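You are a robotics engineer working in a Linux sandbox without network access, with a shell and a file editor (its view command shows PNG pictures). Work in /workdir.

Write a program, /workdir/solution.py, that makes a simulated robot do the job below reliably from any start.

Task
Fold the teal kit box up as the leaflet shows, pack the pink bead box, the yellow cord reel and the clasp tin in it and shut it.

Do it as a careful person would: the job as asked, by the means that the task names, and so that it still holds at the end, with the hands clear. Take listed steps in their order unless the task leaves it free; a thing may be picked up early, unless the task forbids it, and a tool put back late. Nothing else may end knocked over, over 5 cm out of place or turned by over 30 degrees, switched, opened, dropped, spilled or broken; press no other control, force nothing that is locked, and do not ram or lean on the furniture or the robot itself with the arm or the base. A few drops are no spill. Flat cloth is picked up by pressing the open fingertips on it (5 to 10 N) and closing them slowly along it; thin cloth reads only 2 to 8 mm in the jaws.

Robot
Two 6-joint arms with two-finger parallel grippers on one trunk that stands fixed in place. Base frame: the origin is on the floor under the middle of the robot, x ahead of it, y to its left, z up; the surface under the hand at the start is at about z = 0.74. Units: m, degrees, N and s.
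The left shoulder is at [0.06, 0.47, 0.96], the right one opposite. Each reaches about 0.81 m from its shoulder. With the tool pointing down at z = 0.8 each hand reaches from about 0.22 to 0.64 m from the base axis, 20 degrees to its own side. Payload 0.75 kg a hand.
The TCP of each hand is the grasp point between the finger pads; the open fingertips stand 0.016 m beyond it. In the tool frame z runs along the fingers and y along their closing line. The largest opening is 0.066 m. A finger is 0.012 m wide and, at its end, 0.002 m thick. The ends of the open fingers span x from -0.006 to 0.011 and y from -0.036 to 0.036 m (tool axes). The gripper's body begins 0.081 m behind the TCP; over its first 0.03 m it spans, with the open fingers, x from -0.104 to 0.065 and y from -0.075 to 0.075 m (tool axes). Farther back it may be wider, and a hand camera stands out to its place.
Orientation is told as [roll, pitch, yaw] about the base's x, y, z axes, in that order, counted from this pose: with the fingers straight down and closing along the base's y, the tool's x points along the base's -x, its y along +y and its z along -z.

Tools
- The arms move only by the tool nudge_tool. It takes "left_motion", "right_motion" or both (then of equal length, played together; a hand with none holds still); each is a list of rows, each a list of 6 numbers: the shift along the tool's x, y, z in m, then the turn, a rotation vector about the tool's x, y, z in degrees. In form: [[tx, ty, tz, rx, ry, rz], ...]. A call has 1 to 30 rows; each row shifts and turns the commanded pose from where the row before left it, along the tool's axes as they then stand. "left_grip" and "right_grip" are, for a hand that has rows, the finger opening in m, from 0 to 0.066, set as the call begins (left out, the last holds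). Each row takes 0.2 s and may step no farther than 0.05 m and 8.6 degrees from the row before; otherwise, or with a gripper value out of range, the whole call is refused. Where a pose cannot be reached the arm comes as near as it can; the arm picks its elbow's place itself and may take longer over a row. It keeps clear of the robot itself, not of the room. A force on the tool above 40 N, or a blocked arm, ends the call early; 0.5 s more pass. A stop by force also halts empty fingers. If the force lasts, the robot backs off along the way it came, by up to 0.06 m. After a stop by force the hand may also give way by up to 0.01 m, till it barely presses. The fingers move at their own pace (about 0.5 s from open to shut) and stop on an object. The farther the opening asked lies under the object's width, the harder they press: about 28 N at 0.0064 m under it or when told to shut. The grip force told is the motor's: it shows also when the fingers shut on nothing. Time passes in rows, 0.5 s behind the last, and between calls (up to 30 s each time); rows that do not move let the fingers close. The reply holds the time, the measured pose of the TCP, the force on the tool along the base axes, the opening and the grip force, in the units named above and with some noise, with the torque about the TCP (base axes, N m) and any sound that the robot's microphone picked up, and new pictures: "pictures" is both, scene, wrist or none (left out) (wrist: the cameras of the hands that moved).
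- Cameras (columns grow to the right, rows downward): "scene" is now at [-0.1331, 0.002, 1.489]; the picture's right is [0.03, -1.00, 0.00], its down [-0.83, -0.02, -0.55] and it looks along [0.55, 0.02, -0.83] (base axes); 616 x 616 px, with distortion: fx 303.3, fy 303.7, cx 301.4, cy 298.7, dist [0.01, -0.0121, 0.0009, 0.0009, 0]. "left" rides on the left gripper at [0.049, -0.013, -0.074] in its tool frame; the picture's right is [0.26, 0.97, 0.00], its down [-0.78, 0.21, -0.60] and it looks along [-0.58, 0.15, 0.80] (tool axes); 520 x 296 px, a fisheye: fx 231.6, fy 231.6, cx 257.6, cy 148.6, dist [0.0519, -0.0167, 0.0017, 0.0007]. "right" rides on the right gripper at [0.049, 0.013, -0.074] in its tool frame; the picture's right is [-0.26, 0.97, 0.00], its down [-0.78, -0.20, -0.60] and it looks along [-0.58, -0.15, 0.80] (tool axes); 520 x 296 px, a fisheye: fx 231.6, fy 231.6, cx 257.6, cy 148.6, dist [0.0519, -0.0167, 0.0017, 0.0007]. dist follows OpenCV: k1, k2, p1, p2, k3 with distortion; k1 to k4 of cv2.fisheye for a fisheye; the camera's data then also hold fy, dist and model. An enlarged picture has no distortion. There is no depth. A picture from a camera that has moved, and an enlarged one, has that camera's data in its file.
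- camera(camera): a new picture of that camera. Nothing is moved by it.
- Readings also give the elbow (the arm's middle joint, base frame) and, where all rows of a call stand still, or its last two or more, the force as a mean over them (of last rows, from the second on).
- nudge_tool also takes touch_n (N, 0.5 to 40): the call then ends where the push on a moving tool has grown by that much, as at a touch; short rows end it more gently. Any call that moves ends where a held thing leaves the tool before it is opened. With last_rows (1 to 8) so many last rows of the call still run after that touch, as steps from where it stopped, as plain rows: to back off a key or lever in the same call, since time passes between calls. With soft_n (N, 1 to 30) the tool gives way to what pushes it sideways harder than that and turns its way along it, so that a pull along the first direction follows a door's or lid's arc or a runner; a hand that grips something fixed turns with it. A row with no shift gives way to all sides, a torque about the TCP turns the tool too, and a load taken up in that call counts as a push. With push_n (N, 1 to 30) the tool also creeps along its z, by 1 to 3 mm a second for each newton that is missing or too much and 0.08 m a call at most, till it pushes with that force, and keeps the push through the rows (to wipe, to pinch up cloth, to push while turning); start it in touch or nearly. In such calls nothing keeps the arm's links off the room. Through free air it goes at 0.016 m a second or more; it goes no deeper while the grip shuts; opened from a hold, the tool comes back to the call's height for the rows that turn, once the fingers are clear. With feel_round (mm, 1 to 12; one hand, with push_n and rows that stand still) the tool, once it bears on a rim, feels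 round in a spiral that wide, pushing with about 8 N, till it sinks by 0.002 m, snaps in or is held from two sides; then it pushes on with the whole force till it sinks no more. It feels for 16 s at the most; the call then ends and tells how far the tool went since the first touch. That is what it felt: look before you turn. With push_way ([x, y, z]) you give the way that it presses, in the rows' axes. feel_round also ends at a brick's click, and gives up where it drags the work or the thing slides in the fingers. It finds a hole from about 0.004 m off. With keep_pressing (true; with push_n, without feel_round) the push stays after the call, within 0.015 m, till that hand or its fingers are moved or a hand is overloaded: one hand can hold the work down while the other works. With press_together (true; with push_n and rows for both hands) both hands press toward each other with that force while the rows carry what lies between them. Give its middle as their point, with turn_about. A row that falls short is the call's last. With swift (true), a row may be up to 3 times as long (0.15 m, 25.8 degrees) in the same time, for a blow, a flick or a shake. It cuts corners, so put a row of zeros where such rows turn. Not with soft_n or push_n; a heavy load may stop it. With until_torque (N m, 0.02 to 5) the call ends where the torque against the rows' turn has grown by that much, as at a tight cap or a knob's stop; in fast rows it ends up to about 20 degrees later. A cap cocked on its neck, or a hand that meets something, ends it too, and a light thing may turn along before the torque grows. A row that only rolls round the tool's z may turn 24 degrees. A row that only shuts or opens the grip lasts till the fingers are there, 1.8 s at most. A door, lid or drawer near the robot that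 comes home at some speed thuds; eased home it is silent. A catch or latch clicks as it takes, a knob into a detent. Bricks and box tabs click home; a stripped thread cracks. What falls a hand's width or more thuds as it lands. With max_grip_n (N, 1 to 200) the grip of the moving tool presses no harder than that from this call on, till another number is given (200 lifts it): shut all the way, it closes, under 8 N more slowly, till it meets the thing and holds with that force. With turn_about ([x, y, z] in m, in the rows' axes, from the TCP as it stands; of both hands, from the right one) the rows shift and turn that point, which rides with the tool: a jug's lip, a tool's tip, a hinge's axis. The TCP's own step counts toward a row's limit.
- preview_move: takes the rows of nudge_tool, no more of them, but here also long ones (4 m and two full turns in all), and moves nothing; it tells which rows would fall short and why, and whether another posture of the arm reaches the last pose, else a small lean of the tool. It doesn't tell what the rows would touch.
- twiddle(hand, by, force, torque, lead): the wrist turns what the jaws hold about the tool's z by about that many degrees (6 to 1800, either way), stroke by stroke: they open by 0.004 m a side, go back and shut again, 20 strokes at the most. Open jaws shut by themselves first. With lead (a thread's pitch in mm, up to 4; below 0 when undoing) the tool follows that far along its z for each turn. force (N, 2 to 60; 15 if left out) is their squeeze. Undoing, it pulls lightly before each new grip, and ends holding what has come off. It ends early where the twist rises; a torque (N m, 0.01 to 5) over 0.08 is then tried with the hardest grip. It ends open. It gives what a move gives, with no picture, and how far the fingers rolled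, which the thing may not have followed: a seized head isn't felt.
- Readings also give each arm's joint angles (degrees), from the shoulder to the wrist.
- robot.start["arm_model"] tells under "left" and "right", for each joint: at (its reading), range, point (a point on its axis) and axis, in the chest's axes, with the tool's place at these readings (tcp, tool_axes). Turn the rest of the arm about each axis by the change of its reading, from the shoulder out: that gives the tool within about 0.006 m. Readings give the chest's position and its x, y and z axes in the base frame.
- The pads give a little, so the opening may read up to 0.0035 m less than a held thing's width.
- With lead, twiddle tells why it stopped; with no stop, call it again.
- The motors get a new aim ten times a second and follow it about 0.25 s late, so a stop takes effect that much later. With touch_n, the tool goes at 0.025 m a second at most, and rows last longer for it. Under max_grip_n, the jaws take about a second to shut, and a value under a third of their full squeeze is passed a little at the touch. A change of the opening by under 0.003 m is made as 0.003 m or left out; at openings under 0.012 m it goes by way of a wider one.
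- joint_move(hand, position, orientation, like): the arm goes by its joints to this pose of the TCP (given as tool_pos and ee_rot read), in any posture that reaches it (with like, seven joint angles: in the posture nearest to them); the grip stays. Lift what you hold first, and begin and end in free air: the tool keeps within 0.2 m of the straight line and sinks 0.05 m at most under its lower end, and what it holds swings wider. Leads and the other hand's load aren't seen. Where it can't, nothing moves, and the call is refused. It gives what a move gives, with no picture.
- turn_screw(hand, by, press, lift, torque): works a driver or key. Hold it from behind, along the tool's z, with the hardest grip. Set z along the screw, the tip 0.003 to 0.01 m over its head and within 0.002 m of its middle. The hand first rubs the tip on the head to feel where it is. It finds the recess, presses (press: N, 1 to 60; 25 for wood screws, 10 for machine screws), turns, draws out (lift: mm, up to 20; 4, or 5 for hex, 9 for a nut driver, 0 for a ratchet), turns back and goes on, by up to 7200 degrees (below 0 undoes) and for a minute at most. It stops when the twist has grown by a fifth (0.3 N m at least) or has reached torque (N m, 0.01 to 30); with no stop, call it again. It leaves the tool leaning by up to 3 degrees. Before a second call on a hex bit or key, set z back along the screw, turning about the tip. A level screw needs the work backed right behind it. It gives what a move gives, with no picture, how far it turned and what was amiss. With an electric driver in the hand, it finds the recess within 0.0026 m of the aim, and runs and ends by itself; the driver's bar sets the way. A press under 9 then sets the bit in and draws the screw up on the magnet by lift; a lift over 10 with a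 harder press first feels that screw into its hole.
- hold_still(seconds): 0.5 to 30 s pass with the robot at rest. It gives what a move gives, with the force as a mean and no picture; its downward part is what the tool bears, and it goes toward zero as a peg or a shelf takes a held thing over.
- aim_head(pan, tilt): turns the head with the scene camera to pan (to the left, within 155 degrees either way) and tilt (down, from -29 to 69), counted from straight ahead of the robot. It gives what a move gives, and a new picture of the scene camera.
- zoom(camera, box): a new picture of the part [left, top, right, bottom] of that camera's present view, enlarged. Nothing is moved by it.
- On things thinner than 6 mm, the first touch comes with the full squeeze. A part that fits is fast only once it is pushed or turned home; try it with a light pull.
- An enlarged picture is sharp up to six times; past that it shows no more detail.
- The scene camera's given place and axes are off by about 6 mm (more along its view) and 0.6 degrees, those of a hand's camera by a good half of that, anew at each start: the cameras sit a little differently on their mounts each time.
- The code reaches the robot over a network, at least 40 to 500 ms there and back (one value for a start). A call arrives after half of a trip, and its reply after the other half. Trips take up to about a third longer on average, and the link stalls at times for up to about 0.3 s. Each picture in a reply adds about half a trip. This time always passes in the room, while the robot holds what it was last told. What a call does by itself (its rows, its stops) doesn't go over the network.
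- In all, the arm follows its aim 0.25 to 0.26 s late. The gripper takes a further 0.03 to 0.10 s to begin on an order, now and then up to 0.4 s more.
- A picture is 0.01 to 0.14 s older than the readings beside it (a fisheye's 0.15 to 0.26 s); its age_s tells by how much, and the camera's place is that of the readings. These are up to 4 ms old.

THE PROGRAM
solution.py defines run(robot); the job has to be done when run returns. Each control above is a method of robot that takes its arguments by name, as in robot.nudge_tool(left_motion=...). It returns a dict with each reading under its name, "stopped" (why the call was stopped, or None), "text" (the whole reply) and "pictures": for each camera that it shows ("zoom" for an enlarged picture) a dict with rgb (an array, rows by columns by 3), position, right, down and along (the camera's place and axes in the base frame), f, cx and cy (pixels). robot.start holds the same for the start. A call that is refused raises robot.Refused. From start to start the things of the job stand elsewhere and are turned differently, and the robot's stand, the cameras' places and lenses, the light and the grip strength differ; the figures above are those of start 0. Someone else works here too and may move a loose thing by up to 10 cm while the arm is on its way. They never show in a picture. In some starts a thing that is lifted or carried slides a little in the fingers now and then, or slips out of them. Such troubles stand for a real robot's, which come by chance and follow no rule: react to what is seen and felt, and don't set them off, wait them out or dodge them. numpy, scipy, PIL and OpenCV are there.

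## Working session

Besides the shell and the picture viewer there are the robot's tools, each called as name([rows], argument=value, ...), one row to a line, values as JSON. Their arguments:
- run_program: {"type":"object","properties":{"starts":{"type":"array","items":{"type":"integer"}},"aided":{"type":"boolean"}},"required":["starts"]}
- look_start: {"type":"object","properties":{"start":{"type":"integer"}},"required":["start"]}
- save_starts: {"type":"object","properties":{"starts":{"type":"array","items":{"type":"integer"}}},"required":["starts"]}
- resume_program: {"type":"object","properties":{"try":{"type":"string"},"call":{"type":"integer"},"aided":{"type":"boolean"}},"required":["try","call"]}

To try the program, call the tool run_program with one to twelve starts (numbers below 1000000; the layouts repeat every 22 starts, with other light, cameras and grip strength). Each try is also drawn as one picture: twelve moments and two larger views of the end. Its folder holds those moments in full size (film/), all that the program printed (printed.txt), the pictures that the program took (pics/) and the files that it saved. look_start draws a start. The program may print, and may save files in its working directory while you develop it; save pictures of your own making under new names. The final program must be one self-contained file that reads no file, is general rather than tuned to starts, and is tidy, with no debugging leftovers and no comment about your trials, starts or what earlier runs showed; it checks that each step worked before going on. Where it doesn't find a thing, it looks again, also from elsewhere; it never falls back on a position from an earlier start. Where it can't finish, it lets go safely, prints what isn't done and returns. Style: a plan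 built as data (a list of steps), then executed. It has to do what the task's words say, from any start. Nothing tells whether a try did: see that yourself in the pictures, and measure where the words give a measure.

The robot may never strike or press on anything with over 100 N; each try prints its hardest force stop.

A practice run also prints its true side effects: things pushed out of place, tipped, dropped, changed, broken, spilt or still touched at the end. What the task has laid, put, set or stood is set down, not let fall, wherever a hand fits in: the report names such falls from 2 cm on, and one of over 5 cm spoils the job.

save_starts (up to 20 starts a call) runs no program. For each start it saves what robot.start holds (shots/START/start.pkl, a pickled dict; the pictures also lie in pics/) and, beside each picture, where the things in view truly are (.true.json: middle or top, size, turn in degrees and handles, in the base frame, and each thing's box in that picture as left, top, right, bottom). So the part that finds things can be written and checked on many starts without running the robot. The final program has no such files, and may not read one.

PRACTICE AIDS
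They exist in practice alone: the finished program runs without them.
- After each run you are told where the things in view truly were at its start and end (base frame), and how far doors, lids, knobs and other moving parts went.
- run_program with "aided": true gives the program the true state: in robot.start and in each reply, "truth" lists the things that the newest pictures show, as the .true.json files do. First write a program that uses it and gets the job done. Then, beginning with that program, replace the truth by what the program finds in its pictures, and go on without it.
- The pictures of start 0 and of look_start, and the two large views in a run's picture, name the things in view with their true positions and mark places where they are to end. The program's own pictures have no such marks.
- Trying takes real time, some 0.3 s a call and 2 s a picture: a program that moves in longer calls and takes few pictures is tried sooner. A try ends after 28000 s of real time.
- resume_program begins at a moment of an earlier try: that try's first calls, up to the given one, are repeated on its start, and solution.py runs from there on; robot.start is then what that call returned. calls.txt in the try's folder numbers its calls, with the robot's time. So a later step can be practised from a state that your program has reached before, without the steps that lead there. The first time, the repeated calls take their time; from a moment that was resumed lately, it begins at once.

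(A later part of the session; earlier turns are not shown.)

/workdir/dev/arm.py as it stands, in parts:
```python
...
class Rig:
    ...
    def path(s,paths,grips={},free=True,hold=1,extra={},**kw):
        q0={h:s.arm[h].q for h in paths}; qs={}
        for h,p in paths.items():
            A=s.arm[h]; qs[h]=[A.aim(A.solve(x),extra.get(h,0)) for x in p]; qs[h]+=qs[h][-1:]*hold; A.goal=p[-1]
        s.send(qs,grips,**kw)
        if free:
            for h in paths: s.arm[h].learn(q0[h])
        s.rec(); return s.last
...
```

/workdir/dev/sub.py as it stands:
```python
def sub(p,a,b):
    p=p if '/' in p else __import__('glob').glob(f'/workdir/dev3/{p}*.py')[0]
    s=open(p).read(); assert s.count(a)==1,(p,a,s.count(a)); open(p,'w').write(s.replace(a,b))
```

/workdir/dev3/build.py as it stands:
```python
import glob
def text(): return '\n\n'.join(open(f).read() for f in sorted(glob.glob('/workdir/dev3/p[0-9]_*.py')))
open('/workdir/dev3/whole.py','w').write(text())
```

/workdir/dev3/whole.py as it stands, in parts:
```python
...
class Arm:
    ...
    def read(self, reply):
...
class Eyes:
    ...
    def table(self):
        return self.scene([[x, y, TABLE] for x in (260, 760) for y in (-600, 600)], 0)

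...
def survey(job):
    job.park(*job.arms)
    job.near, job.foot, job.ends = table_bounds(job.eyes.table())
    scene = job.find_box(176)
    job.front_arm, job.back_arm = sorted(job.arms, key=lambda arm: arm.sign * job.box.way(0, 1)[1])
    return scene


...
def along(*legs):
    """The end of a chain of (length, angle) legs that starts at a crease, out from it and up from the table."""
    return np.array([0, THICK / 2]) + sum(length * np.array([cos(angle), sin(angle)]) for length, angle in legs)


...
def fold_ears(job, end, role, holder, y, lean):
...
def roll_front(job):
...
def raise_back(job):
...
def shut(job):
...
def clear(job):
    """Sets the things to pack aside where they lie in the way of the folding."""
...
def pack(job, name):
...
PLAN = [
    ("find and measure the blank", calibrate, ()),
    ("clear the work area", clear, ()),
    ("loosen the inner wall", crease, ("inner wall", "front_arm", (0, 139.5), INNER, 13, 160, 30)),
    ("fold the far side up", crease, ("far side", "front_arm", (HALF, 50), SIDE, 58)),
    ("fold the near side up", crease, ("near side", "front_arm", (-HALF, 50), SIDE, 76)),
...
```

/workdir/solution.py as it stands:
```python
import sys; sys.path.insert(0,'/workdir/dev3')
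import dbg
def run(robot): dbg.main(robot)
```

```bash
cd /workdir; sed -n 1130,1525p dev3/whole.py
```

```text
        if bent() > enough - 4:
            enough -= 1
        if job.lay(outward[0], 2.5 if count else 1) or not count:
            job.hover(arm, plane().pose(planted_at(length, bent()), 75, 0, OPEN))
            look_from_above(bent() + 55 if panel in job.flat else 12)
            job.flat.setdefault(panel, job.box[panel])
        angle, before = bent(), job.box.middle
        tilt = next(flat_tilts) if angle < 2.5 else next(slight_tilts) if angle < 5.5 else 0
        lean = first_lean if angle < 3.5 else 42 if angle <= 58 else 38
        homing = (job.home(outward[0]) - job.box.state[:3])[:2] * (angle >= 5.5)
        stroke(job, plane(), length, angle, tilt, lean, peak, homing)
        look_from_above(angle + 55)
        if (before - job.box.middle) @ job.box.way(*outward) > 5:
            too_steep = min(tilt, -2.5)  # the outer finger bore the push, so the card slid under the inner one
    raise Trouble(f"the {panel} springs back to {job.box[panel]:.0f} degrees")


def press_side(job, arm, peak):
    """Pushes the far side over with a closed finger, well toward the floor, and lets it come back."""
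    box = job.box
    axes = min((tool_axes(-UP, box.way(flip, 0)) for flip in (1, -1)), key=lambda axes: axes[:, 0] @ box.way(0, 1))

    def pose(angle, off=2.0):
        out, up = along((44, angle), (off, angle - 90))
        return tip_pose(box.at(HALF + out, 55, up), axes)

    onward = box.way(-sin(peak), 0, cos(peak))
    job.approach(arm, pose(box["far side"], 18), 0)
    job.rig.move(arm, [pose(angle) for angle in np.linspace(box["far side"], peak, 7)], step=8, rest=0)
    for push in range(3, 28, 3):
        job.rig.move(arm, [pose(peak)], force=push * onward)
        if (pose(peak)[0] - arm.pose()[0]) @ onward < 0.7:
            break
    job.rig.move(arm, [pose(angle, off) for angle, off in ((145, 2), (130, 4), (110, 8), (90, 14), (85, 20))], step=10)
    job.rise(arm)


def set_far_side(job):
    """Over-bends the far side till it stands upright by itself, so that its ear will lie low under the wall's top."""
    job.look()
    job.lay(1, 1.5)
    job.park(job.front_arm)
    job.hold(job.back_arm, -110, 25)
    job.look()
    for peak in (152.5, 155, 158):
        if job.box["far side"] < 87:
            press_side(job, job.front_arm, peak)
            job.box = job.box.folded({"far front ear": -18, "far back ear": -18})
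            job.look({"far side": (60, 100)}, job.front_arm)
    job.park(*job.arms)
    job.look({"far back ear": (-45, 0)})
    if job.box["far side"] < 82:
        raise Trouble("the far side does not stay up")


def fold_ear(job, arm, ear):
    """Sweeps an ear round, low down, then squeezes it flat against its side so that it stays in."""
    box, (side, _, (_, end), _) = job.box, PANELS[ear]
    way, slope = PANELS[side][2][0], box[side]
    high = 51 * sin(slope) - 12.5
    root, inset = HALF + (high - 1.5) * cos(slope) / sin(slope), (high - 14) * cos(slope) / sin(slope)

    def flipped(flip, inward, outward, up, width, yaw=0):
        frame = box.axes @ rz(-way * end * yaw)
        axes = tool_axes(frame @ [0, -end * sin(30), -cos(30)], frame @ [-way * flip, 0, 0])
        return tip_pose(box.at(way * (root - inward), end * (83.2 + outward), up), axes, flip * width / 2)

    best = min((1, -1), key=lambda flip: strain(arm, [flipped(flip, 0, 38, high, 66), flipped(flip, 38, -38, high, 66)]))
    pose = functools.partial(flipped, best)

    def low(angle, behind=0):
        behind += np.interp(angle, [0, 50, 90], [1, 6, 7])
        reach, yaw = np.interp(angle, [0, 90], [47, 38]), np.interp(angle, [30, 90], [0, 20])
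        return pose(reach * sin(angle) - behind * cos(angle) + 30 * cos(yaw) + inset,
                    reach * cos(angle) + behind * sin(angle) + 30 * sin(yaw), 14, 30, yaw)

    def upper(angle, behind):
        return pose(38 * sin(angle) - behind * cos(angle), 38 * cos(angle) + behind * sin(angle), high, 54)

    first = min(box[ear], 80)
    job.approach(arm, low(first, 15 + inset), 30)
    job.rig.move(arm, [low(angle) for angle in np.linspace(first, 100, 6)], step=9, rest=0)
    job.rig.move(arm, [pose(50, 11, high - 12, 30, 14), pose(40, 8, high, 30)], step=9, rest=0)
    job.rig.move(arm, [upper(90, 7), upper(90, 7), upper(105, 6), upper(120, 5)], step=8, grip=54, rest=0)
    for width, outward in ((40, -20), (26, -30), (15, -36)):
        job.rig.move(arm, [pose(width - 1.5, outward, high, width)], grip=width, step=6)
    for width, outward in ((28, -27), (41, -14), (54, 4)):
        job.rig.move(arm, [pose(width - 1.5, outward, high, width)], grip=width, step=8, rest=0)
    job.rig.move(arm, [pose(46, 8, high, 54), pose(46, 8, 100, 54)])


def fold_ears(job, end, role, holder, y, lean):
    arm, ears = getattr(job, role), [f"{side} {end} ear" for side in ENDS.values()]
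    for ear in ears:
        job.look({ear: (-45, 100)})
    job.lay(0, 1.5)
    job.park(arm)
    job.hold(getattr(job, holder), y, lean)
    job.look()
    for ear in ears * 2:
        if job.box[ear] < 78:
            fold_ear(job, arm, ear)
            job.box = job.box.folded({ear: 88})
            job.look({PANELS[ear][0]: (30, 93)}, arm)
            job.look({ear: (-24, 100)}, arm)
    job.park(arm, getattr(job, holder))
    if min(job.box[ear] for ear in ears) < 78:
        raise Trouble(f"a {end} ear does not stay in")


def brace(job, arm):
    """Grips the near side and holds it upright, as a stop for the front wall."""
    box = job.box
    axes = max((tool_axes(box.way(0, sin(25), -cos(25)), box.way(way, 0)) for way in (1, -1)),
               key=lambda axes: axes[:, 0] @ box.way(0, 1))
    slope = box["near side"]
    leaning, upright = (tip_pose(box.at(-x, -42, 36), axes) for x in (HALF + 36 * cos(slope) / sin(slope), HALF - 3))
    job.approach(arm, leaning, 30)
    job.rig.move(arm, [leaning] * 3, grip=0)
    job.rig.move(arm, [leaning], force=-14 * UP, rest=0)
    job.rig.move(arm, [upright], step=4, force=-14 * UP)
    job.look({"near side": (84, 96)})


def front_plane(job):
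    return Plane(job, job.front_arm, job.box.at(0, HALF, 0), job.box.way(0, 1), (0, -20, -45))


def lift_front(job):
    """Swings the front wall up from under the inner wall's edge, and lets it spring back half way."""
    plane = front_plane(job)
    up = (12, 8, 14), (22, 13, 24), (36, 16, 28), (50, 19, 31), (64, 21, 33), (77, 23, 35), (89, 25, 37)
    back = (76, 20, 32), (62, 15, 25), (48, 10, 18), (36, 4, 10)
    job.approach(plane.arm, plane.pose(122, 14, -38), 0)
    plane.go((120, 4, -38), step=4)
    plane.go((107, 5, -38), *[(*on_inner_wall(*angles, 43), -38) for angles in up], step=9)
    plane.go(*[(*on_inner_wall(*angles, 43), -38) for angles in back], step=12)
    job.box = job.box.folded({"wall top": 8})
    job.look({"front wall": (0, 60), "inner wall": (9, 24)}, plane.arm)
    if job.box["front wall"] < 30:
        raise Trouble("the front wall did not come up")


def lock_front(job):
    """Stands the front wall up, rolls the inner wall over the ears and pushes its tabs home."""
    plane, now = front_plane(job), [job.box[name] for name in ("front wall", "wall top", "inner wall")]
    ready = plane.pose(*on_inner_wall(*now, 11, 22), -38, 30)
    if np.linalg.norm(plane.arm.pose()[0] - ready[0]) > 80:
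        job.hover(plane.arm, ready)
    job.rig.settle(plane.arm, ready, grip=30)
    standing = [np.maximum(now, angles) for angles in (now, (60, 13, 18), (75, 15, 19), (91, 22, 24))]
    plane.go(*[(*on_inner_wall(*angles, 11), -38, 30) for angles in standing], step=7)
    for top, inner, reach in ((45, 28, 11), (70, 30, 12), (88, 34, 14)):
        angles = np.maximum(now, (91, top, inner))
        push = 8 * (UP * cos(angles.sum()) - plane.outward * sin(angles.sum()))
        plane.go((*on_inner_wall(*angles, reach), -38, 30), step=3, force=push)
    for top, inner, reach, lean, outer in ((80, 48, 24, -22, 8), (84, 52, 34, -6, 4), (88, 54, 42, 10, 5)):
        out, up = on_inner_wall(90, top, inner, reach)
        width = (outer - out) / cos(lean)
        plane.go((out, up, lean, width), grip=width, step=4, turn=4)
    for width in (30, 23, 17, 11):
        plane.go((4 - width * cos(10), 18 - width * sin(10), 10, width), grip=width, step=3)
    plane.go(*[(-7, 16, 10, 11)] * 3, grip=0)
    plane.go(*[(-9, 16, -3, 11)] * 3, grip=0, turn=3)
    plane.go(*[(-9, 12, -3, 11)] * 3, force=-20 * UP, grip=0, max_grip_n=10)
    plane.go(*[(-14, 16, 0, 21)] * 2, grip=21)
    plane.go((-36, 14, 0, OPEN), (-36, 100, 0, OPEN), grip=OPEN)


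def press_front(job, force):
    """Bears down on the front wall with the flat of a finger; its point could lodge in a crease there."""
    job.press(job.front_arm, front_plane(job).pose(-18, 54, -58), force, 0)


def roll_front(job):
    if job.box["inner wall"] < 80:
        job.lay(0, 1.5)
        job.park(job.front_arm)
        brace(job, job.back_arm)
        if job.box["front wall"] < 30:
            lift_front(job)
        lock_front(job)
        job.rig.move(job.back_arm, [job.back_arm.pose(job.back_arm.goal)] * 3, grip=25, force=-8 * UP)
        job.park(*job.arms)
    upright = {f"{end} {part}": 90 for end in ENDS.values() for part in ("side", "front ear")}
    job.box = job.box.folded({**upright, "wall top": 90, "inner wall": 90})
    job.look({"front wall": (39, 93)})
    if job.box["front wall"] < 82:
        job.box = job.box.folded({"wall top": 52, "inner wall": 40})
        job.look({"far side": (75, 90), "near side": (75, 90)})
        job.look({"front wall": (30, 75), "inner wall": (9, 70)})
        raise Trouble("the inner wall's tabs did not take")
    job.box = job.box.folded({"front wall": 90})
    for force in (16, 24):
        if job.rig.clicks < len(SLOTS):
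            press_front(job, force)
            job.park(job.front_arm)


def lid_plane(job):
    return Plane(job, job.back_arm, job.box.at(0, -HALF, 0), job.box.way(0, -1), (0, -20, -48))


def nudge_ear(job, way):
    """Pushes a back ear off the back wall, which it would keep from rising."""
    plane = Plane(job, job.back_arm, job.box.at(42 * way, -HALF, 0), job.box.way(0, -1), (0, -30))
    job.approach(plane.arm, plane.pose(38, 20, -30), 0)
    plane.go((-26, 20, -30), (38, 20, -30), step=10)


def lift_by_wing(job):
    """Lifts the lid by its near wing till the back wall's crease leaves room for a finger under it."""
    arm, box = job.back_arm, job.box
    origin, outward = box.at(-82 - 26 * cos(box["near wing"]), -HALF, 0), box.way(0, -1)

    def flipped(flip, angle, up=0):
        out, high = on_lid(0.9 * angle, 0.1 * angle, 64, -26)
        lean = 0.4 * angle - 10
        axes = tool_axes(outward * sin(lean) - UP * cos(lean), box.way(flip, 0))
        return tip_pose(origin + outward * out + UP * (high + up), axes)

    pose = functools.partial(flipped, min((1, -1), key=lambda flip: strain(arm, [flipped(flip, 0), flipped(flip, 50)])))
    job.approach(arm, pose(0), 26)
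    job.rig.move(arm, [pose(0)] * 4, grip=0, max_grip_n=10)
    job.rig.move(arm, [pose(angle) for angle in (5, 10, 25, 30, 47, 52)], step=8)
    job.rig.move(arm, [pose(angle) for angle in (40, 30, 22)], step=10)
    job.rig.move(arm, [pose(22)] * 3, grip=26)
    job.rig.move(arm, [pose(22, 50)])
    job.look({"back wall": (0, 24)}, arm)


def sweep_reach(angle):
    return np.interp(angle, [20, 70, 102], [151, 146, 122])


def stand_lid_up(job, plane, width):
    """Goes under the lid with a finger and swings it up till the back wall stands."""
    wall, lid = job.box["back wall"], job.box["lid"]
    job.approach(plane.arm, plane.pose(*on_lid(wall, lid, 188, 22), -48, width), width)
    plane.go((*on_lid(wall, lid, 152, 22), -48, width))
    bent = max(lid, 0) + 8
    plane.go(*[(*on_lid(angle, bent, sweep_reach(angle + bent)), -48, width) for angle in np.linspace(wall - 3, 92, 9)],
             step=15)


def raise_back(job):
    job.look({"back wall": (0, 45)})
    if job.box["back wall"] > 22:
        return
    job.lay(0, 2)
    job.park(job.back_arm)
    job.hold(job.front_arm, 10, 25)
    for way, side in ENDS.items():
        job.look({f"{side} back ear": (54, 100)})
        if job.box[f"{side} back ear"] < 83:
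            nudge_ear(job, way)
            job.box = job.box.folded({f"{side} back ear": 88})
            job.park(job.back_arm)
    for _ in range(2):
        if job.box["back wall"] < 8:
            lift_by_wing(job)
    if job.box["back wall"] < 8:
        raise Trouble("the lid does not stay off the table")
    plane = lid_plane(job)
    stand_lid_up(job, plane, 0)
    plane.go(*[(*on_lid(angle, 0, sweep_reach(angle)), -48) for angle in (85, 75, 65, 55, 45, 35, 22)])
    plane.go((*on_lid(22, 0, 190), -48))
    job.box = job.box.folded({"back wall": 33})
    job.park(*job.arms)
    job.look({"back wall": (0, 45)})
    if job.box["back wall"] <= 22:
        raise Trouble("the back wall did not come up")


def find_lid(job):
    """Looks for the box with its lid in any state; tells whether it lies so low that the sides' top edges show."""
    job.foldings = [SHUT, AJAR, SPRUNG, LEANING, OPEN_WIDE]
    view = job.find_box(16)
    if job.box["lid"] < AJAR["lid"]:
        job.look({"back wall": (24, 66), "lid": (0, 66)})
        return False
    return min(shown(job.box.folded(SHUT), view, f"{end} side") for end in ENDS.values()) > 0.65


def fork(angle):
    """One fingertip on the lid and the other behind the back wall."""
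    out, up = on_lid(90, angle, 50)
    return out, up, -np.degrees(np.arccos((1 - out) / 62)), 62


def flap_plane(job):
    return Plane(job, job.front_arm, job.box.at(0, -HALF, 0), job.box.way(0, 1), (0, -20, -45))


def bring_lid_over(job):
    """With the box held by its front wall, swings the lid over till its wings are inside."""
    press_front(job, 16)
    job.look()
    front, back = flap_plane(job), lid_plane(job)
    if job.box["lid"] < 25:
        stand_lid_up(job, back, 62)
        back.go(*[(*on_lid(90, angle, 36 / sin(angle)), -48, 62) for angle in (20, 26, 34, 46)], step=8)
    else:
        job.approach(back.arm, back.pose(130, 84, -48, 62), 62)
        back.go((-32, 84, -48, 62), step=8)
    for angle in (52, 57, 60):
        job.rig.settle(back.arm, back.pose(*fork(angle)), step=6)
    front.go((157, 65, -58), (190, 72, -52), (221, 72, -45), step=12)


def follow_lid(job):
    """Measures the half shut lid; tells how far the box has slid forward under it."""
    box = job.box.folded({"back wall": 90, "lid": 60})
    view = job.eyes.scene(np.vstack(box.outlines()), 16)

    def setting(numbers):
        return box.placed(*box.at(*numbers[:2], 0)[:2], box.turn + numbers[2]).folded({"lid": numbers[3]}), [view.pose]

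    trials = itertools.product([0], range(-8, 17, 2), [0], np.arange(45, 72, 1.5))
    rough = max(trials, key=lambda numbers: agreement(setting(numbers)[0], [view], None))
    numbers, fits = align([view], setting, rough, np.array([5, 3, 2, 4.0]), (6, 3, 2))
    if fits[0] < 0.38 or numbers[3] < 49:
        raise Trouble("the lid does not come over")
    job.box = setting(numbers)[0]
    return numbers[1]


def tuck_flap(job):
    """One hand lowers the lid and backs its hinge while the other steers the flap in; tells whether it went in."""
    slid = follow_lid(job)
    front, back, lid, flap = flap_plane(job), lid_plane(job), job.box["lid"], job.box["flap"]
    lag = np.clip(60 - lid - 0.6 * slid, -4, 4)
    front.go((*on_flap(lid, flap, 26, 20), -45))
    front.go(*[(*on_flap(lid, angle, 26, 3), -45) for angle in np.linspace(flap, 119, 4)], step=5, force=-3 * front.outward)
    for angle in np.linspace(lid, 79, 7)[1:]:
        back.go(fork(angle + lag), force=-4 * UP - 3 * back.outward)
        front.go((*on_flap(angle, 120, 26, 3), -45), step=5, force=-4 * front.outward - UP)
    job.rig.settle(back.arm, back.pose(*fork(83 + lag)), force=-5 * UP)
    front.go((186, 72, -45), (221, 72, -45), step=12)
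    beyond_wall = np.array([job.box.at(x, HALF + 15, SIDE) for x in range(-60, 61, 6)])
    view = job.eyes.scene(beyond_wall, 20)
    if (View.sample(view.teal, view.pixels(beyond_wall)[None]) > 20).mean() < 0.3:
        return True
    job.rig.settle(back.arm, back.pose(*fork(60)), step=4)
    return False


def take_lid_over(job):
    """The front hand takes over holding the lid down, and the back hand lets go."""
    front = flap_plane(job)
    front.go((188, 114, -45), (148, 114, -45), (148, 92, -45), step=12)
    for height in (80, 66):
        front.go((148, height, -45), step=4, force=-2 * UP)
        front.check((148, height, -45), "the lid catches on a wall")
    out, up, lean, width = fork(79)
    lid_plane(job).go((out + 25, up + 26, lean, width), step=8)


def press_lid(job):
    front = flap_plane(job)
    for height in (66, 58, 53):
        front.go((148, height, -45), step=4, force=-3 * UP)
    front.check((148, 51, -45), "the lid does not go down")
    front.go((148, 75, -45), step=12)


def leave_lid(job):
    """Draws each hand back to its own side, where the lid cannot catch on it if it springs open."""
    for plane, point in ((flap_plane(job), (230, 120, -45)), (lid_plane(job), (205, 100, -48, 62))):
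        if at_work(plane.arm):
            with contextlib.suppress(Trouble):
                plane.go(point, step=15)
    job.box = job.box.folded(SPRUNG)
    job.park(job.back_arm, job.front_arm)


def shut(job):
    if find_lid(job):
        return
    try:
        if job.box["lid"] < AJAR["lid"]:
            bring_lid_over(job)
            if not any(tuck_flap(job) for _ in range(3)):
                raise Trouble("the flap does not go in")
            take_lid_over(job)
        else:
            job.approach(job.front_arm, flap_plane(job).pose(148, 125, -45), 0)
        press_lid(job)
    finally:
        leave_lid(job)
    job.rig.wait(3)
    if not find_lid(job):
        raise Trouble("the lid does not stay down between the sides")


# Places on the box's floor that are clear of the flap and the wings, the best first.
```

```bash
cd /workdir; sed -n 1525,1790p dev3/whole.py
```

```text
# Places on the box's floor that are clear of the flap and the wings, the best first.
BEAD_SPOTS = (-28, 14), (-38, 10), (30, 14), (-30, -46), (30, -46)
ROUND_SPOTS = (44, 10), (-32, -46), (34, -46), (0, -46), (-46, 10), (0, 10)
# Rectangles about the box at home that the card and the hands sweep: its offset, half width, back and front.
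WORK_AREAS = [(ASIDE[0], 160, -370, 220), (ASIDE[1], 160, -370, 220), (ASIDE[1], 55, -465, 345)]
RING = np.array([[cos(angle), sin(angle), 0] for angle in range(0, 360, 20)])
LIFTS = np.arange(14.0, 200, 8)
TRUNK = 176.0  # a hand that reaches farther back than this may meet the robot


def rim(name, place, turn):
    """Points round the top of a thing."""
    length, width, height = ITEMS[name]
    outline = np.clip(RING * (1.3 if length > width else 1), -1, 1) * [length / 2, width / 2, 0]
    return place + height * UP + outline @ rz(turn).T


def other_rims(job, name):
    return np.vstack([rim(other, *job.items[other]) for other in ITEMS if other != name])


def obstacles(job, name):
    """Points on the box's raised edges and round the tops of the other things to pack."""
    edges = [np.linspace(a, b, 12) for outline in job.box.outlines() for a, b in zip(outline, np.roll(outline, 1, 0))]
    points = np.vstack(edges + [other_rims(job, name)])
    return points[points[:, 2] > TABLE + 6]


def clearance(points, pose, opening=OPEN):
    """How far the nearest of these points lies outside the hand."""
    x, y, z = np.moveaxis((points - pose[0]) @ pose[1], -1, 0)
    back, beside = TIP_Z - z, abs(y) - opening / 2
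    fingers = np.max([abs(x - TIP_X) - 5 - back / 3, -beside, beside - 2 - back / 3, -back], 0)
    body = np.max([x - 65, -105 - x, abs(y) - 78, 88 - back], 0)
    return np.minimum(fingers, body).min(-1, initial=99)


def fits(job, poses):
    """Whether the hand keeps clear of the leaflet and the robot in all these poses."""
    return all(job.room(pose) > 12 and rearmost(pose) > TRUNK for pose in poses)


def grasp_pose(place, closing, lean, back=0):
    """The tool's pose that holds a thing standing at `place`, leaning about its closing direction."""
    axes = rz(closing - 90) @ ry(lean) @ DOWN_POSE
    return tip_pose(place + 11 * UP + (7 - back) * axes[:, 2], axes)


def route(name, points, corners, closing, lean, goal_closing):
    """The tool's poses that carry a thing along these corners, nowhere higher than the points demand."""
    length, width, _ = ITEMS[name]
    twist = (goal_closing - closing + 180) % 360 - 180
    spots = [spot for a, b in zip(corners, corners[1:])
             for spot in np.linspace(a, b, int(np.linalg.norm(b - a) / 25 + 2))[:-1]] + corners[-1:]
    poses, lifts = [], []
    for spot, part in zip(spots, np.linspace(0, 1, len(spots))):
        poses.append(grasp_pose(spot, closing + part * twist, lean))
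        under = points[np.linalg.norm((points - spot)[:, :2], axis=1) < 0.6 * length + 14, 2].max(initial=0)
        free = (clearance(points - LIFTS[:, None, None] * UP, poses[-1], width) > 10) & (spot[2] + LIFTS > under + 14)
        lifts.append(LIFTS[~free].max(initial=6) + 8)
    way = [(spot + lift * UP, axes) for (spot, axes), lift in zip(poses, ndimage.maximum_filter1d(lifts, 3))]
    return poses[:1] + way + poses[-1:]


def carrying(job, name, arm, closing, lean, goal, goal_closing):
    """The cost and the poses of the best way to the goal: straight, round the leaflet, or round the raised lid."""
    place, points, best = job.items[name][0], obstacles(job, name), (np.inf, None)
    detours = [[], [np.array([goal[0], place[1], TABLE])]]
    if job.box["back wall"] > 15 and job.box.local(place)[1] < -150:
        detours.append([job.box.at(130, y, 0) for y in (-335, -110) if y > job.box.local(place)[1]])
    for detour in detours:
        poses = route(name, points, [place, *detour, goal], closing, lean, goal_closing)
        cost = max(0, strain(arm, poses) - 100) + sum(1 + (pose[0][2] - poses[0][0][2]) ** 2 / 1200 for pose in poses)
        if cost < best[0] and fits(job, poses):
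            best = cost, poses
    return best


def best_way(job, name, goals):
    """The arm, closing direction, lean and goal that suit best. A goal is (place, closing directions or None, cost)."""
    (place, turn), points, (length, width, _) = job.items[name], obstacles(job, name), ITEMS[name]
    closings = np.arange(0, 360, 20) if length == width else turn + np.array([90, 270])
    options = []

    @functools.cache
    def cost_there(arm, lean, index, goal_closing):
        finish = grasp_pose(goals[index][0], goal_closing, lean)
        if not fits(job, [finish]):
            return np.inf
        tight = max(0, 12 - clearance(points, finish, width + 10))
        return goals[index][2] + max(0, strain(arm, [finish]) - 100) + 2 * tight**2

    for arm, closing, lean in itertools.product(job.arms, closings, (0, 10, -10, 20, -20, 28, -28, 36, -36)):
        poses = [grasp_pose(place, closing, lean, back) for back in (0, 35, 70)]
        effort = strain(arm, poses) + 6 * abs(lean) + 4 * max(0, 45 - job.room(poses[0]))
        if effort == np.inf or not fits(job, poses):
            continue
        effort += 40 * max(0, 12 - min(clearance(points, pose) for pose in poses))
        for index, (goal, goal_closings, _) in enumerate(goals):
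            for goal_closing in goal_closings or [closing]:
                twist = abs((goal_closing - closing + 180) % 360 - 180)
                options.append((effort + twist / 5 + cost_there(arm, lean, index, goal_closing),
                                (arm, closing, lean, goal, goal_closing)))
    feasible = []
    for cost, way in sorted((option for option in options if option[0] < np.inf), key=lambda option: option[0])[:80]:
        total = cost + carrying(job, name, *way)[0]
        feasible += [(total, way)] * int(total < np.inf)
        if len(feasible) == 12:
            break
    if not feasible:
        raise Trouble(f"no arm can take the {name} where it has to go")
    return min(feasible, key=lambda option: option[0])[1]


def move_item(job, name, goals):
    """Looks at a thing from close by till it is sure of its place, then carries it to the best of the goals."""
    length, width, _ = ITEMS[name]
    for _ in range(5):
        arm, closing, lean, goal, goal_closing = best_way(job, name, goals)
        place, turn = job.items[name]
        job.park(*(other for other in job.arms if other is not arm))
        job.approach(arm, grasp_pose(place, closing, lean, 65), OPEN)
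        if job.notice(job.eyes.wrist(arm), name):
            job.find_items(name)
            continue
        twist = (job.items[name][1] - turn + 90) % 180 - 90 if length > width else 0
        _, poses = carrying(job, name, arm, closing + twist, lean, goal, goal_closing)
        if poses and np.linalg.norm(job.items[name][0] - place) < 15 and abs(twist) < 15:
            break
    else:
        raise Trouble(f"the {name} does not stay where it is seen")
    start, *way, finish = poses
    job.rig.settle(arm, grasp_pose(job.items[name][0], closing + twist, lean, 28))
    job.rig.move(arm, [start], step=6)
    if arm.pose()[0][2] > start[0][2] + 6:
        raise Trouble(f"a finger landed on the {name}")
    job.rig.move(arm, [start], rest=5, grip=0, max_grip_n=16)
    job.laden = arm, way
    for poses, step in ((way, 15), ([(finish[0] + 12 * UP, finish[1])], 12), ([finish], 4)):
        if not width - 9 < arm.opening < width + 9:
            raise Trouble(f"the {name} is not in the fingers")
        job.rig.move(arm, poses, step=step, turn=5, laden=True)
    job.laden = None
    job.rig.move(arm, [finish], rest=3, grip=arm.opening + 10)
    job.rig.move(arm, way[-1:], step=10, rest=0)
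    job.find_items(name)


def in_the_way(job, places, radius):
    """At which places a thing of this radius would meet the blank on its way home, or the hands at work there."""
    rims = (places[:, None] + radius * RING).reshape(-1, 3)
    met = np.zeros(len(rims), bool)
    for place in np.linspace(job.box.state[:3], job.home(1), 6)[1:]:
        met |= Box.blank.panel_at(job.box.placed(*place).local(rims)) >= 0
    for end, (aside, half, back, front) in itertools.product(ENDS, WORK_AREAS):
        x, y, _ = job.box.placed(*job.home(end, aside)).local(rims).T
        met |= (abs(x) < half) & (y > back) & (y < front)
    return met.reshape(-1, len(RING)).any(1)


def free_places(job, name):
    """Goals on the table for a thing: out of the way, and as near, roomy and easy to reach as can be."""
    job.park(*job.arms)
    ground = job.eyes.table().from_above(0)
    free = cv2.morphologyEx(np.uint8(ground["table"]), cv2.MORPH_CLOSE, np.ones((5, 5)))
    here, radius = job.items[name][0], 0.6 * ITEMS[name][0]
    room = CELL * ndimage.distance_transform_edt(free | ground["teal"])[::6, ::6].ravel()
    places = GROUND[::6, ::6].reshape(-1, 3) + TABLE * UP
    arm = min(job.arms, key=lambda arm: np.linalg.norm(arm.shoulder - here))
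    reach = np.linalg.norm((places - arm.shoulder)[:, :2], axis=1)
    usable = (room > radius + 6) & (abs(reach - 440) < 180) & (places[:, 0] > 270)
    usable[usable] = ~in_the_way(job, places[usable], radius + 5)
    places, room, reach = places[usable], room[usable], reach[usable]
    costs = (np.linalg.norm(places - here, axis=1) / 5 + 3 * np.maximum(0, 56 - room)
             + np.maximum(0, abs(reach - 440) - 110) + 30 * in_the_way(job, places, radius + 14))
    goals = []
    for index in np.argsort(costs):
        if len(goals) < 10 and all(np.linalg.norm(places[index] - goal[0]) > 30 for goal in goals):
            goals.append((places[index], None, costs[index]))
    return goals


def clear(job):
    """Sets the things to pack aside where they lie in the way of the folding."""
    job.find_items(*ITEMS)
    for name in ITEMS:
        radius = 0.6 * ITEMS[name][0]
        if in_the_way(job, job.items[name][0][None], radius)[0]:
            move_item(job, name, free_places(job, name))
            if in_the_way(job, job.items[name][0][None], radius)[0]:
                raise Trouble(f"the {name} still lies in the way")


def is_packed(job, name):
    """Whether a thing lies on the box's floor, leaving room for the wings and the flap."""
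    x, y, _ = job.box.local(rim(name, *job.items[name])).T
    return abs(x).max() < 82 and y.min() > -92 and y.max() < 52


def pack(job, name):
    job.find_items(name)
    job.look()
    if is_packed(job, name):
        return
    length, width, _ = ITEMS[name]
    spots, closings = (BEAD_SPOTS, (90, 270)) if length > width else (ROUND_SPOTS, range(0, 360, 30))
    others, goals = other_rims(job, name), []
    for rank, spot in enumerate(spots):
        place = job.box.at(*spot, THICK)
        outline = rim(name, place, job.box.turn)
        if min(np.linalg.norm((others[:, None] - part)[..., :2], axis=2).min() - gap
               for part, gap in ((outline, 5), (place[None], width / 2 + 4))) > 0:
            goals.append((place, [job.box.turn + closing for closing in closings], 30 * rank**2))
    move_item(job, name, goals[:3])
    if not is_packed(job, name):
        raise Trouble(f"the {name} does not lie well in the box")


# What each step achieves, the function that does and checks it, and that function's arguments.
PLAN = [
    ("find and measure the blank", calibrate, ()),
    ("clear the work area", clear, ()),
    ("loosen the inner wall", crease, ("inner wall", "front_arm", (0, 139.5), INNER, 13, 160, 30)),
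    ("fold the far side up", crease, ("far side", "front_arm", (HALF, 50), SIDE, 58)),
    ("fold the near side up", crease, ("near side", "front_arm", (-HALF, 50), SIDE, 76)),
    ("set the far side upright", set_far_side, ()),
    ("fold the front ears in", fold_ears, ("front", "front_arm", "back_arm", -110, 25)),
    ("fold the back ears in", fold_ears, ("back", "back_arm", "front_arm", 120, 15)),
    ("check that the work area is clear", clear, ()),
    ("fold the front wall up and lock the inner wall", roll_front, ()),
    ("fold the far wing up", crease, ("far wing", "back_arm", (82, -236), WING, 87.5, 161.5)),
    ("fold the near wing up", crease, ("near wing", "back_arm", (-82, -236), WING, 87.5, 161.5)),
    ("fold the flap up", crease, ("flap", "back_arm", (0, -303), FLAP, 65, 135)),
    ("fold the back wall up", raise_back, ()),
    *((f"pack the {name}", pack, (name,)) for name in ITEMS),
    ("shut the lid", shut, ()),
]
ATTEMPTS = 4


def carry_out(job, title, step, arguments):
    """Does one step, starting afresh from a new look at the box when it goes wrong; tells whether it worked."""
    for attempt in range(ATTEMPTS):
        try:
            if attempt and step is not calibrate:
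                job.find_box()
            step(job, *arguments)
            print("done:", title)
            return True
        except Trouble as trouble:
            print(f"trouble ({title}): {trouble}")
            job.let_go()
    return False


def run(robot):
    job = Job(robot)
    for index, step in enumerate(PLAN):
        if not carry_out(job, *step):
            print("not done:", "; ".join(title for title, _, _ in PLAN[index:]))
            return
```

```bash
cd /workdir; cat dev/sub.py; python3 - <<'E'
import sys; sys.path.insert(0,'dev')
from sub import sub
sub('p1','import contextlib\nimport functools','''"""Folds the teal kit box, packs the bead box, the cord reel and the clasp tin in it, and shuts it.

The box is modelled as a tree of panels, whose place and crease angles are fitted to the teal edges in the pictures.
The flat blank also serves to calibrate the arms and the cameras. PLAN, at the end, lists the steps; each looks at the
work before and after it acts. Lengths are in mm, angles in degrees and forces in N; a pose is (place, axes).
"""
import contextlib
import functools''')
sub('p8','except Trouble as trouble:','except (Trouble, job.rig.robot.Refused, ValueError) as trouble:')
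sub('p6','''def along(*legs):''','''def along(*legs):''')
sub('p6','''def fold_ears(job, end, role, holder, y, lean):
''','''def fold_ears(job, end, role, holder, y, lean):
    """Folds both ears at one end of the box in, while the other hand holds the box down at `y`."""
''')
sub('p6','''def roll_front(job):
''','''def roll_front(job):
    """Makes the double front wall, and checks by sight and by their clicks that its tabs have taken."""
''')
sub('p6','''def raise_back(job):
''','''def raise_back(job):
    """Bends the back wall's crease, so that the open lid stays well off the table."""
''')
sub('p6','''def shut(job):
''','''def shut(job):
    """Shuts the lid with its wings and its flap inside the walls, and checks that it stays so with the hands clear."""
''')
sub('p7','''def pack(job, name):
''','''def pack(job, name):
    """Sets a thing down at the best free place on the box's floor."""
''')
sub('p5','''def survey(job):
''','''def survey(job):
    """Finds the table's bounds and the blank, and gives each arm the end of the blank that is nearer to it."""
''')
E
python3 dev3/build.py; cp dev3/whole.py solution.py; python3 -m pyflakes solution.py; python3 -c "
import ast,sys; ast.parse(open('solution.py').read()); print(max(len(l) for l in open('solution.py')))"; grep -n "open(\|pickle\|truth\|save\|imwrite\|start [0-9]" solution.py; head -8 solution.py
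```

```text
def sub(p,a,b):
    p=p if '/' in p else __import__('glob').glob(f'/workdir/dev3/{p}*.py')[0]
    s=open(p).read(); assert s.count(a)==1,(p,a,s.count(a)); open(p,'w').write(s.replace(a,b))
137
"""Folds the teal kit box, packs the bead box, the cord reel and the clasp tin in it, and shuts it.

The box is modelled as a tree of panels, whose place and crease angles are fitted to the teal edges in the pictures.
The flat blank also serves to calibrate the arms and the cameras. PLAN, at the end, lists the steps; each looks at the
work before and after it acts. Lengths are in mm, angles in degrees and forces in N; a pose is (place, axes).
"""
import contextlib
import functools
python3.13: No module named pyflakes
```

run_program(starts=[110,111,112,113,114,115,117,122,123,124,129,130], aided=false)

```text
start 110: the program ran to its end; ended at 1234 s after 926 calls; force stops 0; side effects: none; picture: runs/099_start110/film.png
truly, at the start (base frame, m): teal kit box middle [0.422, 0.07, 0.741], turned 150.0 degrees; pink bead box middle [0.323, 0.322, 0.75], turned -119.0 degrees; teal kit box inside top [0.421, 0.068, 0.743], turned 150.0 degrees; yellow cord reel middle [0.531, 0.311, 0.75], turned -78.0 degrees; clasp tin middle [0.506, -0.431, 0.749], turned 104.0 degrees; teal kit box lid middle [0.312, -0.122, 0.741], turned to -0.0 degrees (shut 90.0, open 0.0); teal kit box left lid wing middle [0.399, -0.176, 0.741], turned to 0.0 degrees (shut 90.0, open 0.0); teal kit box back wall middle [0.366, -0.028, 0.741], turned to -0.0 degrees (shut 90.0, open 0.0); teal kit box lid flap middle [0.26, -0.212, 0.741], turned to 0.0 degrees (shut 90.0, open 0.0); teal kit box right lid wing middle [0.221, -0.074, 0.741], turned to 0.0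 degrees (shut 90.0, open 0.0); teal kit box left back ear middle [0.464, -0.084, 0.741], turned to 0.0 degrees (shut 90.0, open 0.0); teal kit box right back ear middle [0.268, 0.029, 0.741], turned to 0.0 degrees (shut 90.0, open 0.0); teal kit box right front ear middle [0.38, 0.224, 0.741], turned to -0.0 degrees (shut 90.0, open 0.0); teal kit box right side middle [0.324, 0.126, 0.741], turned to 0.0 degrees (shut 90.0, open 0.0); teal kit box left side middle [0.52, 0.013, 0.741], turned to -0.0 degrees (shut 90.0, open 0.0); teal kit box front wall middle [0.479, 0.168, 0.741], turned to -0.0 degrees (shut 90.0, open 0.0)
truly, at the end (base frame, m): teal kit box middle [0.392, 0.063, 0.741], turned 180.0 degrees; yellow cord reel middle [0.434, 0.072, 0.753], turned -67.0 degrees; teal kit box wall top middle [0.393, 0.147, 0.794], turned to 91.2 degrees (shut 90.0, open 0.0); teal kit box right front ear middle [0.335, 0.147, 0.768], turned to 89.6 degrees (shut 90.0, open 0.0); teal kit box front wall middle [0.393, 0.15, 0.768], turned to 89.5 degrees (shut 90.0, open 0.0); teal kit box inner wall middle [0.393, 0.143, 0.768], turned to 88.1 degrees (shut 90.0, open 0.0); teal kit box lid flap middle [0.393, 0.138, 0.766], turned to 85.4 degrees (shut 90.0, open 0.0); wooden rod middle [0.475, 0.83, 0.825], turned -90.0 degrees; resin bangle middle [0.53, -0.83, 0.889], turned 0.0 degrees
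truly, parts that move: teal kit box lid turns from 90 (shut) to 0 (open) degrees: -0 at the start, -1.4 to 94.4 on the way, 94.4 at the end; teal kit box left lid wing turns from 90 (shut) to 0 (open) degrees: 0 at the start, 0 to 161.5 on the way, 88.1 at the end; teal kit box back wall turns from 90 (shut) to 0 (open) degrees: -0 at the start, -0.5 to 90.5 on the way, 87.7 at the end; teal kit box lid flap turns from 90 (shut) to 0 (open) degrees: 0 at the start, 0 to 132.8 on the way, 85.4 at the end; teal kit box right lid wing turns from 90 (shut) to 0 (open) degrees: 0 at the start, 0 to 158.3 on the way, 88.1 at the end; teal kit box left back ear turns from 90 (shut) to 0 (open) degrees: 0 at the start, -28.6 to 164.7 on the way, 89.5 at the end; teal kit box right back ear turns from 90 (shut) to 0 (open) degrees: 0 at the start, -11 to 163.6 on the way, 89.5 at the end; teal kit box right front ear turns from 90 (shut) to 0 (open) degrees: -0 at the start, -10.8 to 164.9 on the way, 89.6 at the end
done: find and measure the blank
done: clear the work area
done: loosen the inner wall
done: fold the far side up
done: fold the near side up
done: set the far side upright
done: fold the front ears in
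done: fold the back ears in
done: check that the work area is clear
done: fold the front wall up and lock the inner wall
done: fold the far wing up
done: fold the near wing up
done: fold the flap up
done: fold the back wall up
done: pack the pink bead box
done: pack the yellow cord reel
done: pack the clasp tin
done: shut the lid

start 111: the program ran to its end; ended at 1521 s after 1062 calls; force stops 2, the hardest at 42 N; side effects: none; picture: runs/099_start111/film.png
truly, at the start (base frame, m): teal kit box middle [0.351, -0.028, 0.741], turned -12.0 degrees; pink bead box middle [0.333, 0.405, 0.75], turned -164.0 degrees; teal kit box inside top [0.351, -0.026, 0.743], turned -12.0 degrees; yellow cord reel middle [0.632, 0.269, 0.75], turned -134.0 degrees; clasp tin middle [0.389, -0.368, 0.749], turned 93.0 degrees; teal kit box right front ear middle [0.439, -0.161, 0.741], turned to -0.0 degrees (shut 90.0, open 0.0); teal kit box front wall middle [0.328, -0.139, 0.741], turned to -0.0 degrees (shut 90.0, open 0.0); teal kit box right side middle [0.462, -0.051, 0.741], turned to -0.0 degrees (shut 90.0, open 0.0); teal kit box wall top middle [0.322, -0.168, 0.741], turned to -0.0 degrees (shut 90.0, open 0.0); teal kit box inner wall middle [0.316, -0.197, 0.741], turned to -0.0 degrees (shut 90.0, open 0.0); teal kit box left front ear middle [0.218, -0.116, 0.741], turned to -0.0 degrees (shut 90.0, open 0.0); teal kit box right back ear middle [0.484, 0.06, 0.741], turned to 0.0 degrees (shut 90.0, open 0.0); teal kit box left side middle [0.24, -0.005, 0.741], turned to -0.0 degrees (shut 90.0, open 0.0); teal kit box back wall middle [0.374, 0.083, 0.741], turned to -0.0 degrees (shut 90.0, open 0.0); leaflet middle [0.674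, -0.04, 0.873], turned -90.0 degrees; teal kit box left back ear middle [0.263, 0.105, 0.741], turned to 0.0 degrees (shut 90.0, open 0.0)
truly, at the end (base frame, m): teal kit box middle [0.399, -0.07, 0.741], turned 1.0 degrees; teal kit box inside top [0.399, -0.068, 0.743], turned 1.0 degrees; yellow cord reel middle [0.443, -0.082, 0.753], turned -112.0 degrees; resin bangle middle [0.48, -0.78, 0.889], turned 0.0 degrees; teal kit box wall top middle [0.401, -0.153, 0.794], turned to 92.6 degrees (shut 90.0, open 0.0); teal kit box left front ear middle [0.344, -0.155, 0.768], turned to 89.6 degrees (shut 90.0, open 0.0); teal kit box front wall middle [0.401, -0.157, 0.768], turned to 89.5 degrees (shut 90.0, open 0.0); teal kit box inner wall middle [0.401, -0.15, 0.768], turned to 86.6 degrees (shut 90.0, open 0.0); teal kit box lid flap middle [0.401, -0.145, 0.766], turned to 85.2 degrees (shut 90.0, open 0.0)
truly, parts that move: teal kit box right front ear turns from 90 (shut) to 0 (open) degrees: -0 at the start, -34 to 164.9 on the way, 89.6 at the end; teal kit box front wall turns from 90 (shut) to 0 (open) degrees: -0 at the start, -0.2 to 90.9 on the way, 89.5 at the end; teal kit box right side turns from 90 (shut) to 0 (open) degrees: -0 at the start, -0 to 150.5 on the way, 89.7 at the end; teal kit box wall top turns from 90 (shut) to 0 (open) degrees: -0 at the start, -0 to 98.1 on the way, 92.6 at the end; teal kit box inner wall turns from 90 (shut) to 0 (open) degrees: -0 at the start, -0 to 100.8 on the way, 86.6 at the end; teal kit box left front ear turns from 90 (shut) to 0 (open) degrees: -0 at the start, -13.9 to 167.1 on the way, 89.6 at the end; teal kit box right back ear turns from 90 (shut) to 0 (open) degrees: 0 at the start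, -34.4 to 164.6 on the way, 89.5 at the end; teal kit box left side turns from 90 (shut) to 0 (open) degrees: -0 at the start, -0 to 142.3 on the way, 89.7 at the end
done: find and measure the blank
trouble (clear the work area): stopped in row 6 (left hand): the force on the tool passed its limit at 42 N (the readings are from after the stop); the commanded pose is now the measured one
done: clear the work area
done: loosen the inner wall
done: fold the far side up
done: fold the near side up
done: set the far side upright
done: fold the front ears in
done: fold the back ears in
done: check that the work area is clear
done: fold the front wall up and lock the inner wall
done: fold the far wing up
done: fold the near wing up
done: fold the flap up
done: fold the back wall up
done: pack the pink bead box
done: pack the yellow cord reel
done: pack the clasp tin
done: shut the lid

start 112: the program ran to its end; ended at 1417 s after 967 calls; force stops 0; side effects: none; picture: runs/099_start112/film.png
truly, at the start (base frame, m): teal kit box middle [0.38, 0.095, 0.741], turned 177.0 degrees; pink bead box middle [0.36, 0.435, 0.75], turned 171.0 degrees; teal kit box inside top [0.38, 0.094, 0.743], turned 177.0 degrees; yellow cord reel middle [0.619, 0.251, 0.75], turned 124.0 degrees; clasp tin middle [0.365, -0.405, 0.749], turned -60.0 degrees; teal kit box front wall middle [0.386, 0.209, 0.741], turned to -0.0 degrees (shut 90.0, open 0.0); teal kit box wall top middle [0.388, 0.238, 0.741], turned to -0.0 degrees (shut 90.0, open 0.0); teal kit box inner wall middle [0.389, 0.268, 0.741], turned to -0.0 degrees (shut 90.0, open 0.0); teal kit box right front ear middle [0.273, 0.214, 0.741], turned to -0.0 degrees (shut 90.0, open 0.0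); teal kit box right back ear middle [0.26, -0.01, 0.741], turned to 0.0 degrees (shut 90.0, open 0.0); teal kit box right lid wing middle [0.265, -0.123, 0.741], turned to 0.0 degrees (shut 90.0, open 0.0); teal kit box back wall middle [0.373, -0.018, 0.741], turned to -0.0 degrees (shut 90.0, open 0.0); teal kit box right side middle [0.267, 0.102, 0.741], turned to -0.0 degrees (shut 90.0, open 0.0); teal kit box left front ear middle [0.499, 0.201, 0.741], turned to -0.0 degrees (shut 90.0, open 0.0); teal kit box lid middle [0.367, -0.125, 0.741], turned to 0.0 degrees (shut 90.0, open 0.0); teal kit box left side middle [0.493, 0.089, 0.741], turned to -0.0 degrees (shut 90.0, open 0.0)
truly, at the end (base frame, m): teal kit box middle [0.396, 0.064, 0.741], turned -180.0 degrees; teal kit box inside top [0.396, 0.063, 0.743], turned -180.0 degrees; yellow cord reel middle [0.438, 0.075, 0.753], turned 155.0 degrees; resin bangle middle [0.53, -0.73, 0.889], turned 0.0 degrees; teal kit box wall top middle [0.395, 0.148, 0.794], turned to 92.0 degrees (shut 90.0, open 0.0); teal kit box right front ear middle [0.338, 0.147, 0.768], turned to 89.6 degrees (shut 90.0, open 0.0); teal kit box front wall middle [0.395, 0.151, 0.768], turned to 89.5 degrees (shut 90.0, open 0.0); teal kit box inner wall middle [0.395, 0.144, 0.768], turned to 87.2 degrees (shut 90.0, open 0.0); teal kit box lid flap middle [0.395, 0.139, 0.766], turned to 85.3 degrees (shut 90.0, open 0.0); teal kit box left front ear middle [0.453, 0.148, 0.768], turned to 89.6 degrees (shut 90.0, open 0.0)
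truly, parts that move: teal kit box front wall turns from 90 (shut) to 0 (open) degrees: -0 at the start, -0.2 to 90.7 on the way, 89.5 at the end; teal kit box wall top turns from 90 (shut) to 0 (open) degrees: -0 at the start, -0 to 98 on the way, 92 at the end; teal kit box inner wall turns from 90 (shut) to 0 (open) degrees: -0 at the start, -0 to 111.1 on the way, 87.2 at the end; teal kit box right front ear turns from 90 (shut) to 0 (open) degrees: -0 at the start, -9.2 to 165.1 on the way, 89.6 at the end; teal kit box right back ear turns from 90 (shut) to 0 (open) degrees: 0 at the start, -9.4 to 165.6 on the way, 89.5 at the end; teal kit box right lid wing turns from 90 (shut) to 0 (open) degrees: 0 at the start, 0 to 160.1 on the way, 90.5 at the end; teal kit box back wall turns from 90 (shut) to 0 (open) degrees: -0 at the start, -0.4 to 90.5 on the way, 87.7 at the end; teal kit box right side turns from 90 (shut) to 0 (open) degrees: -0 at the start, -0 to 141.1 on the way, 89.6 at the end
done: find and measure the blank
done: clear the work area
done: loosen the inner wall
done: fold the far side up
done: fold the near side up
done: set the far side upright
done: fold the front ears in
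done: fold the back ears in
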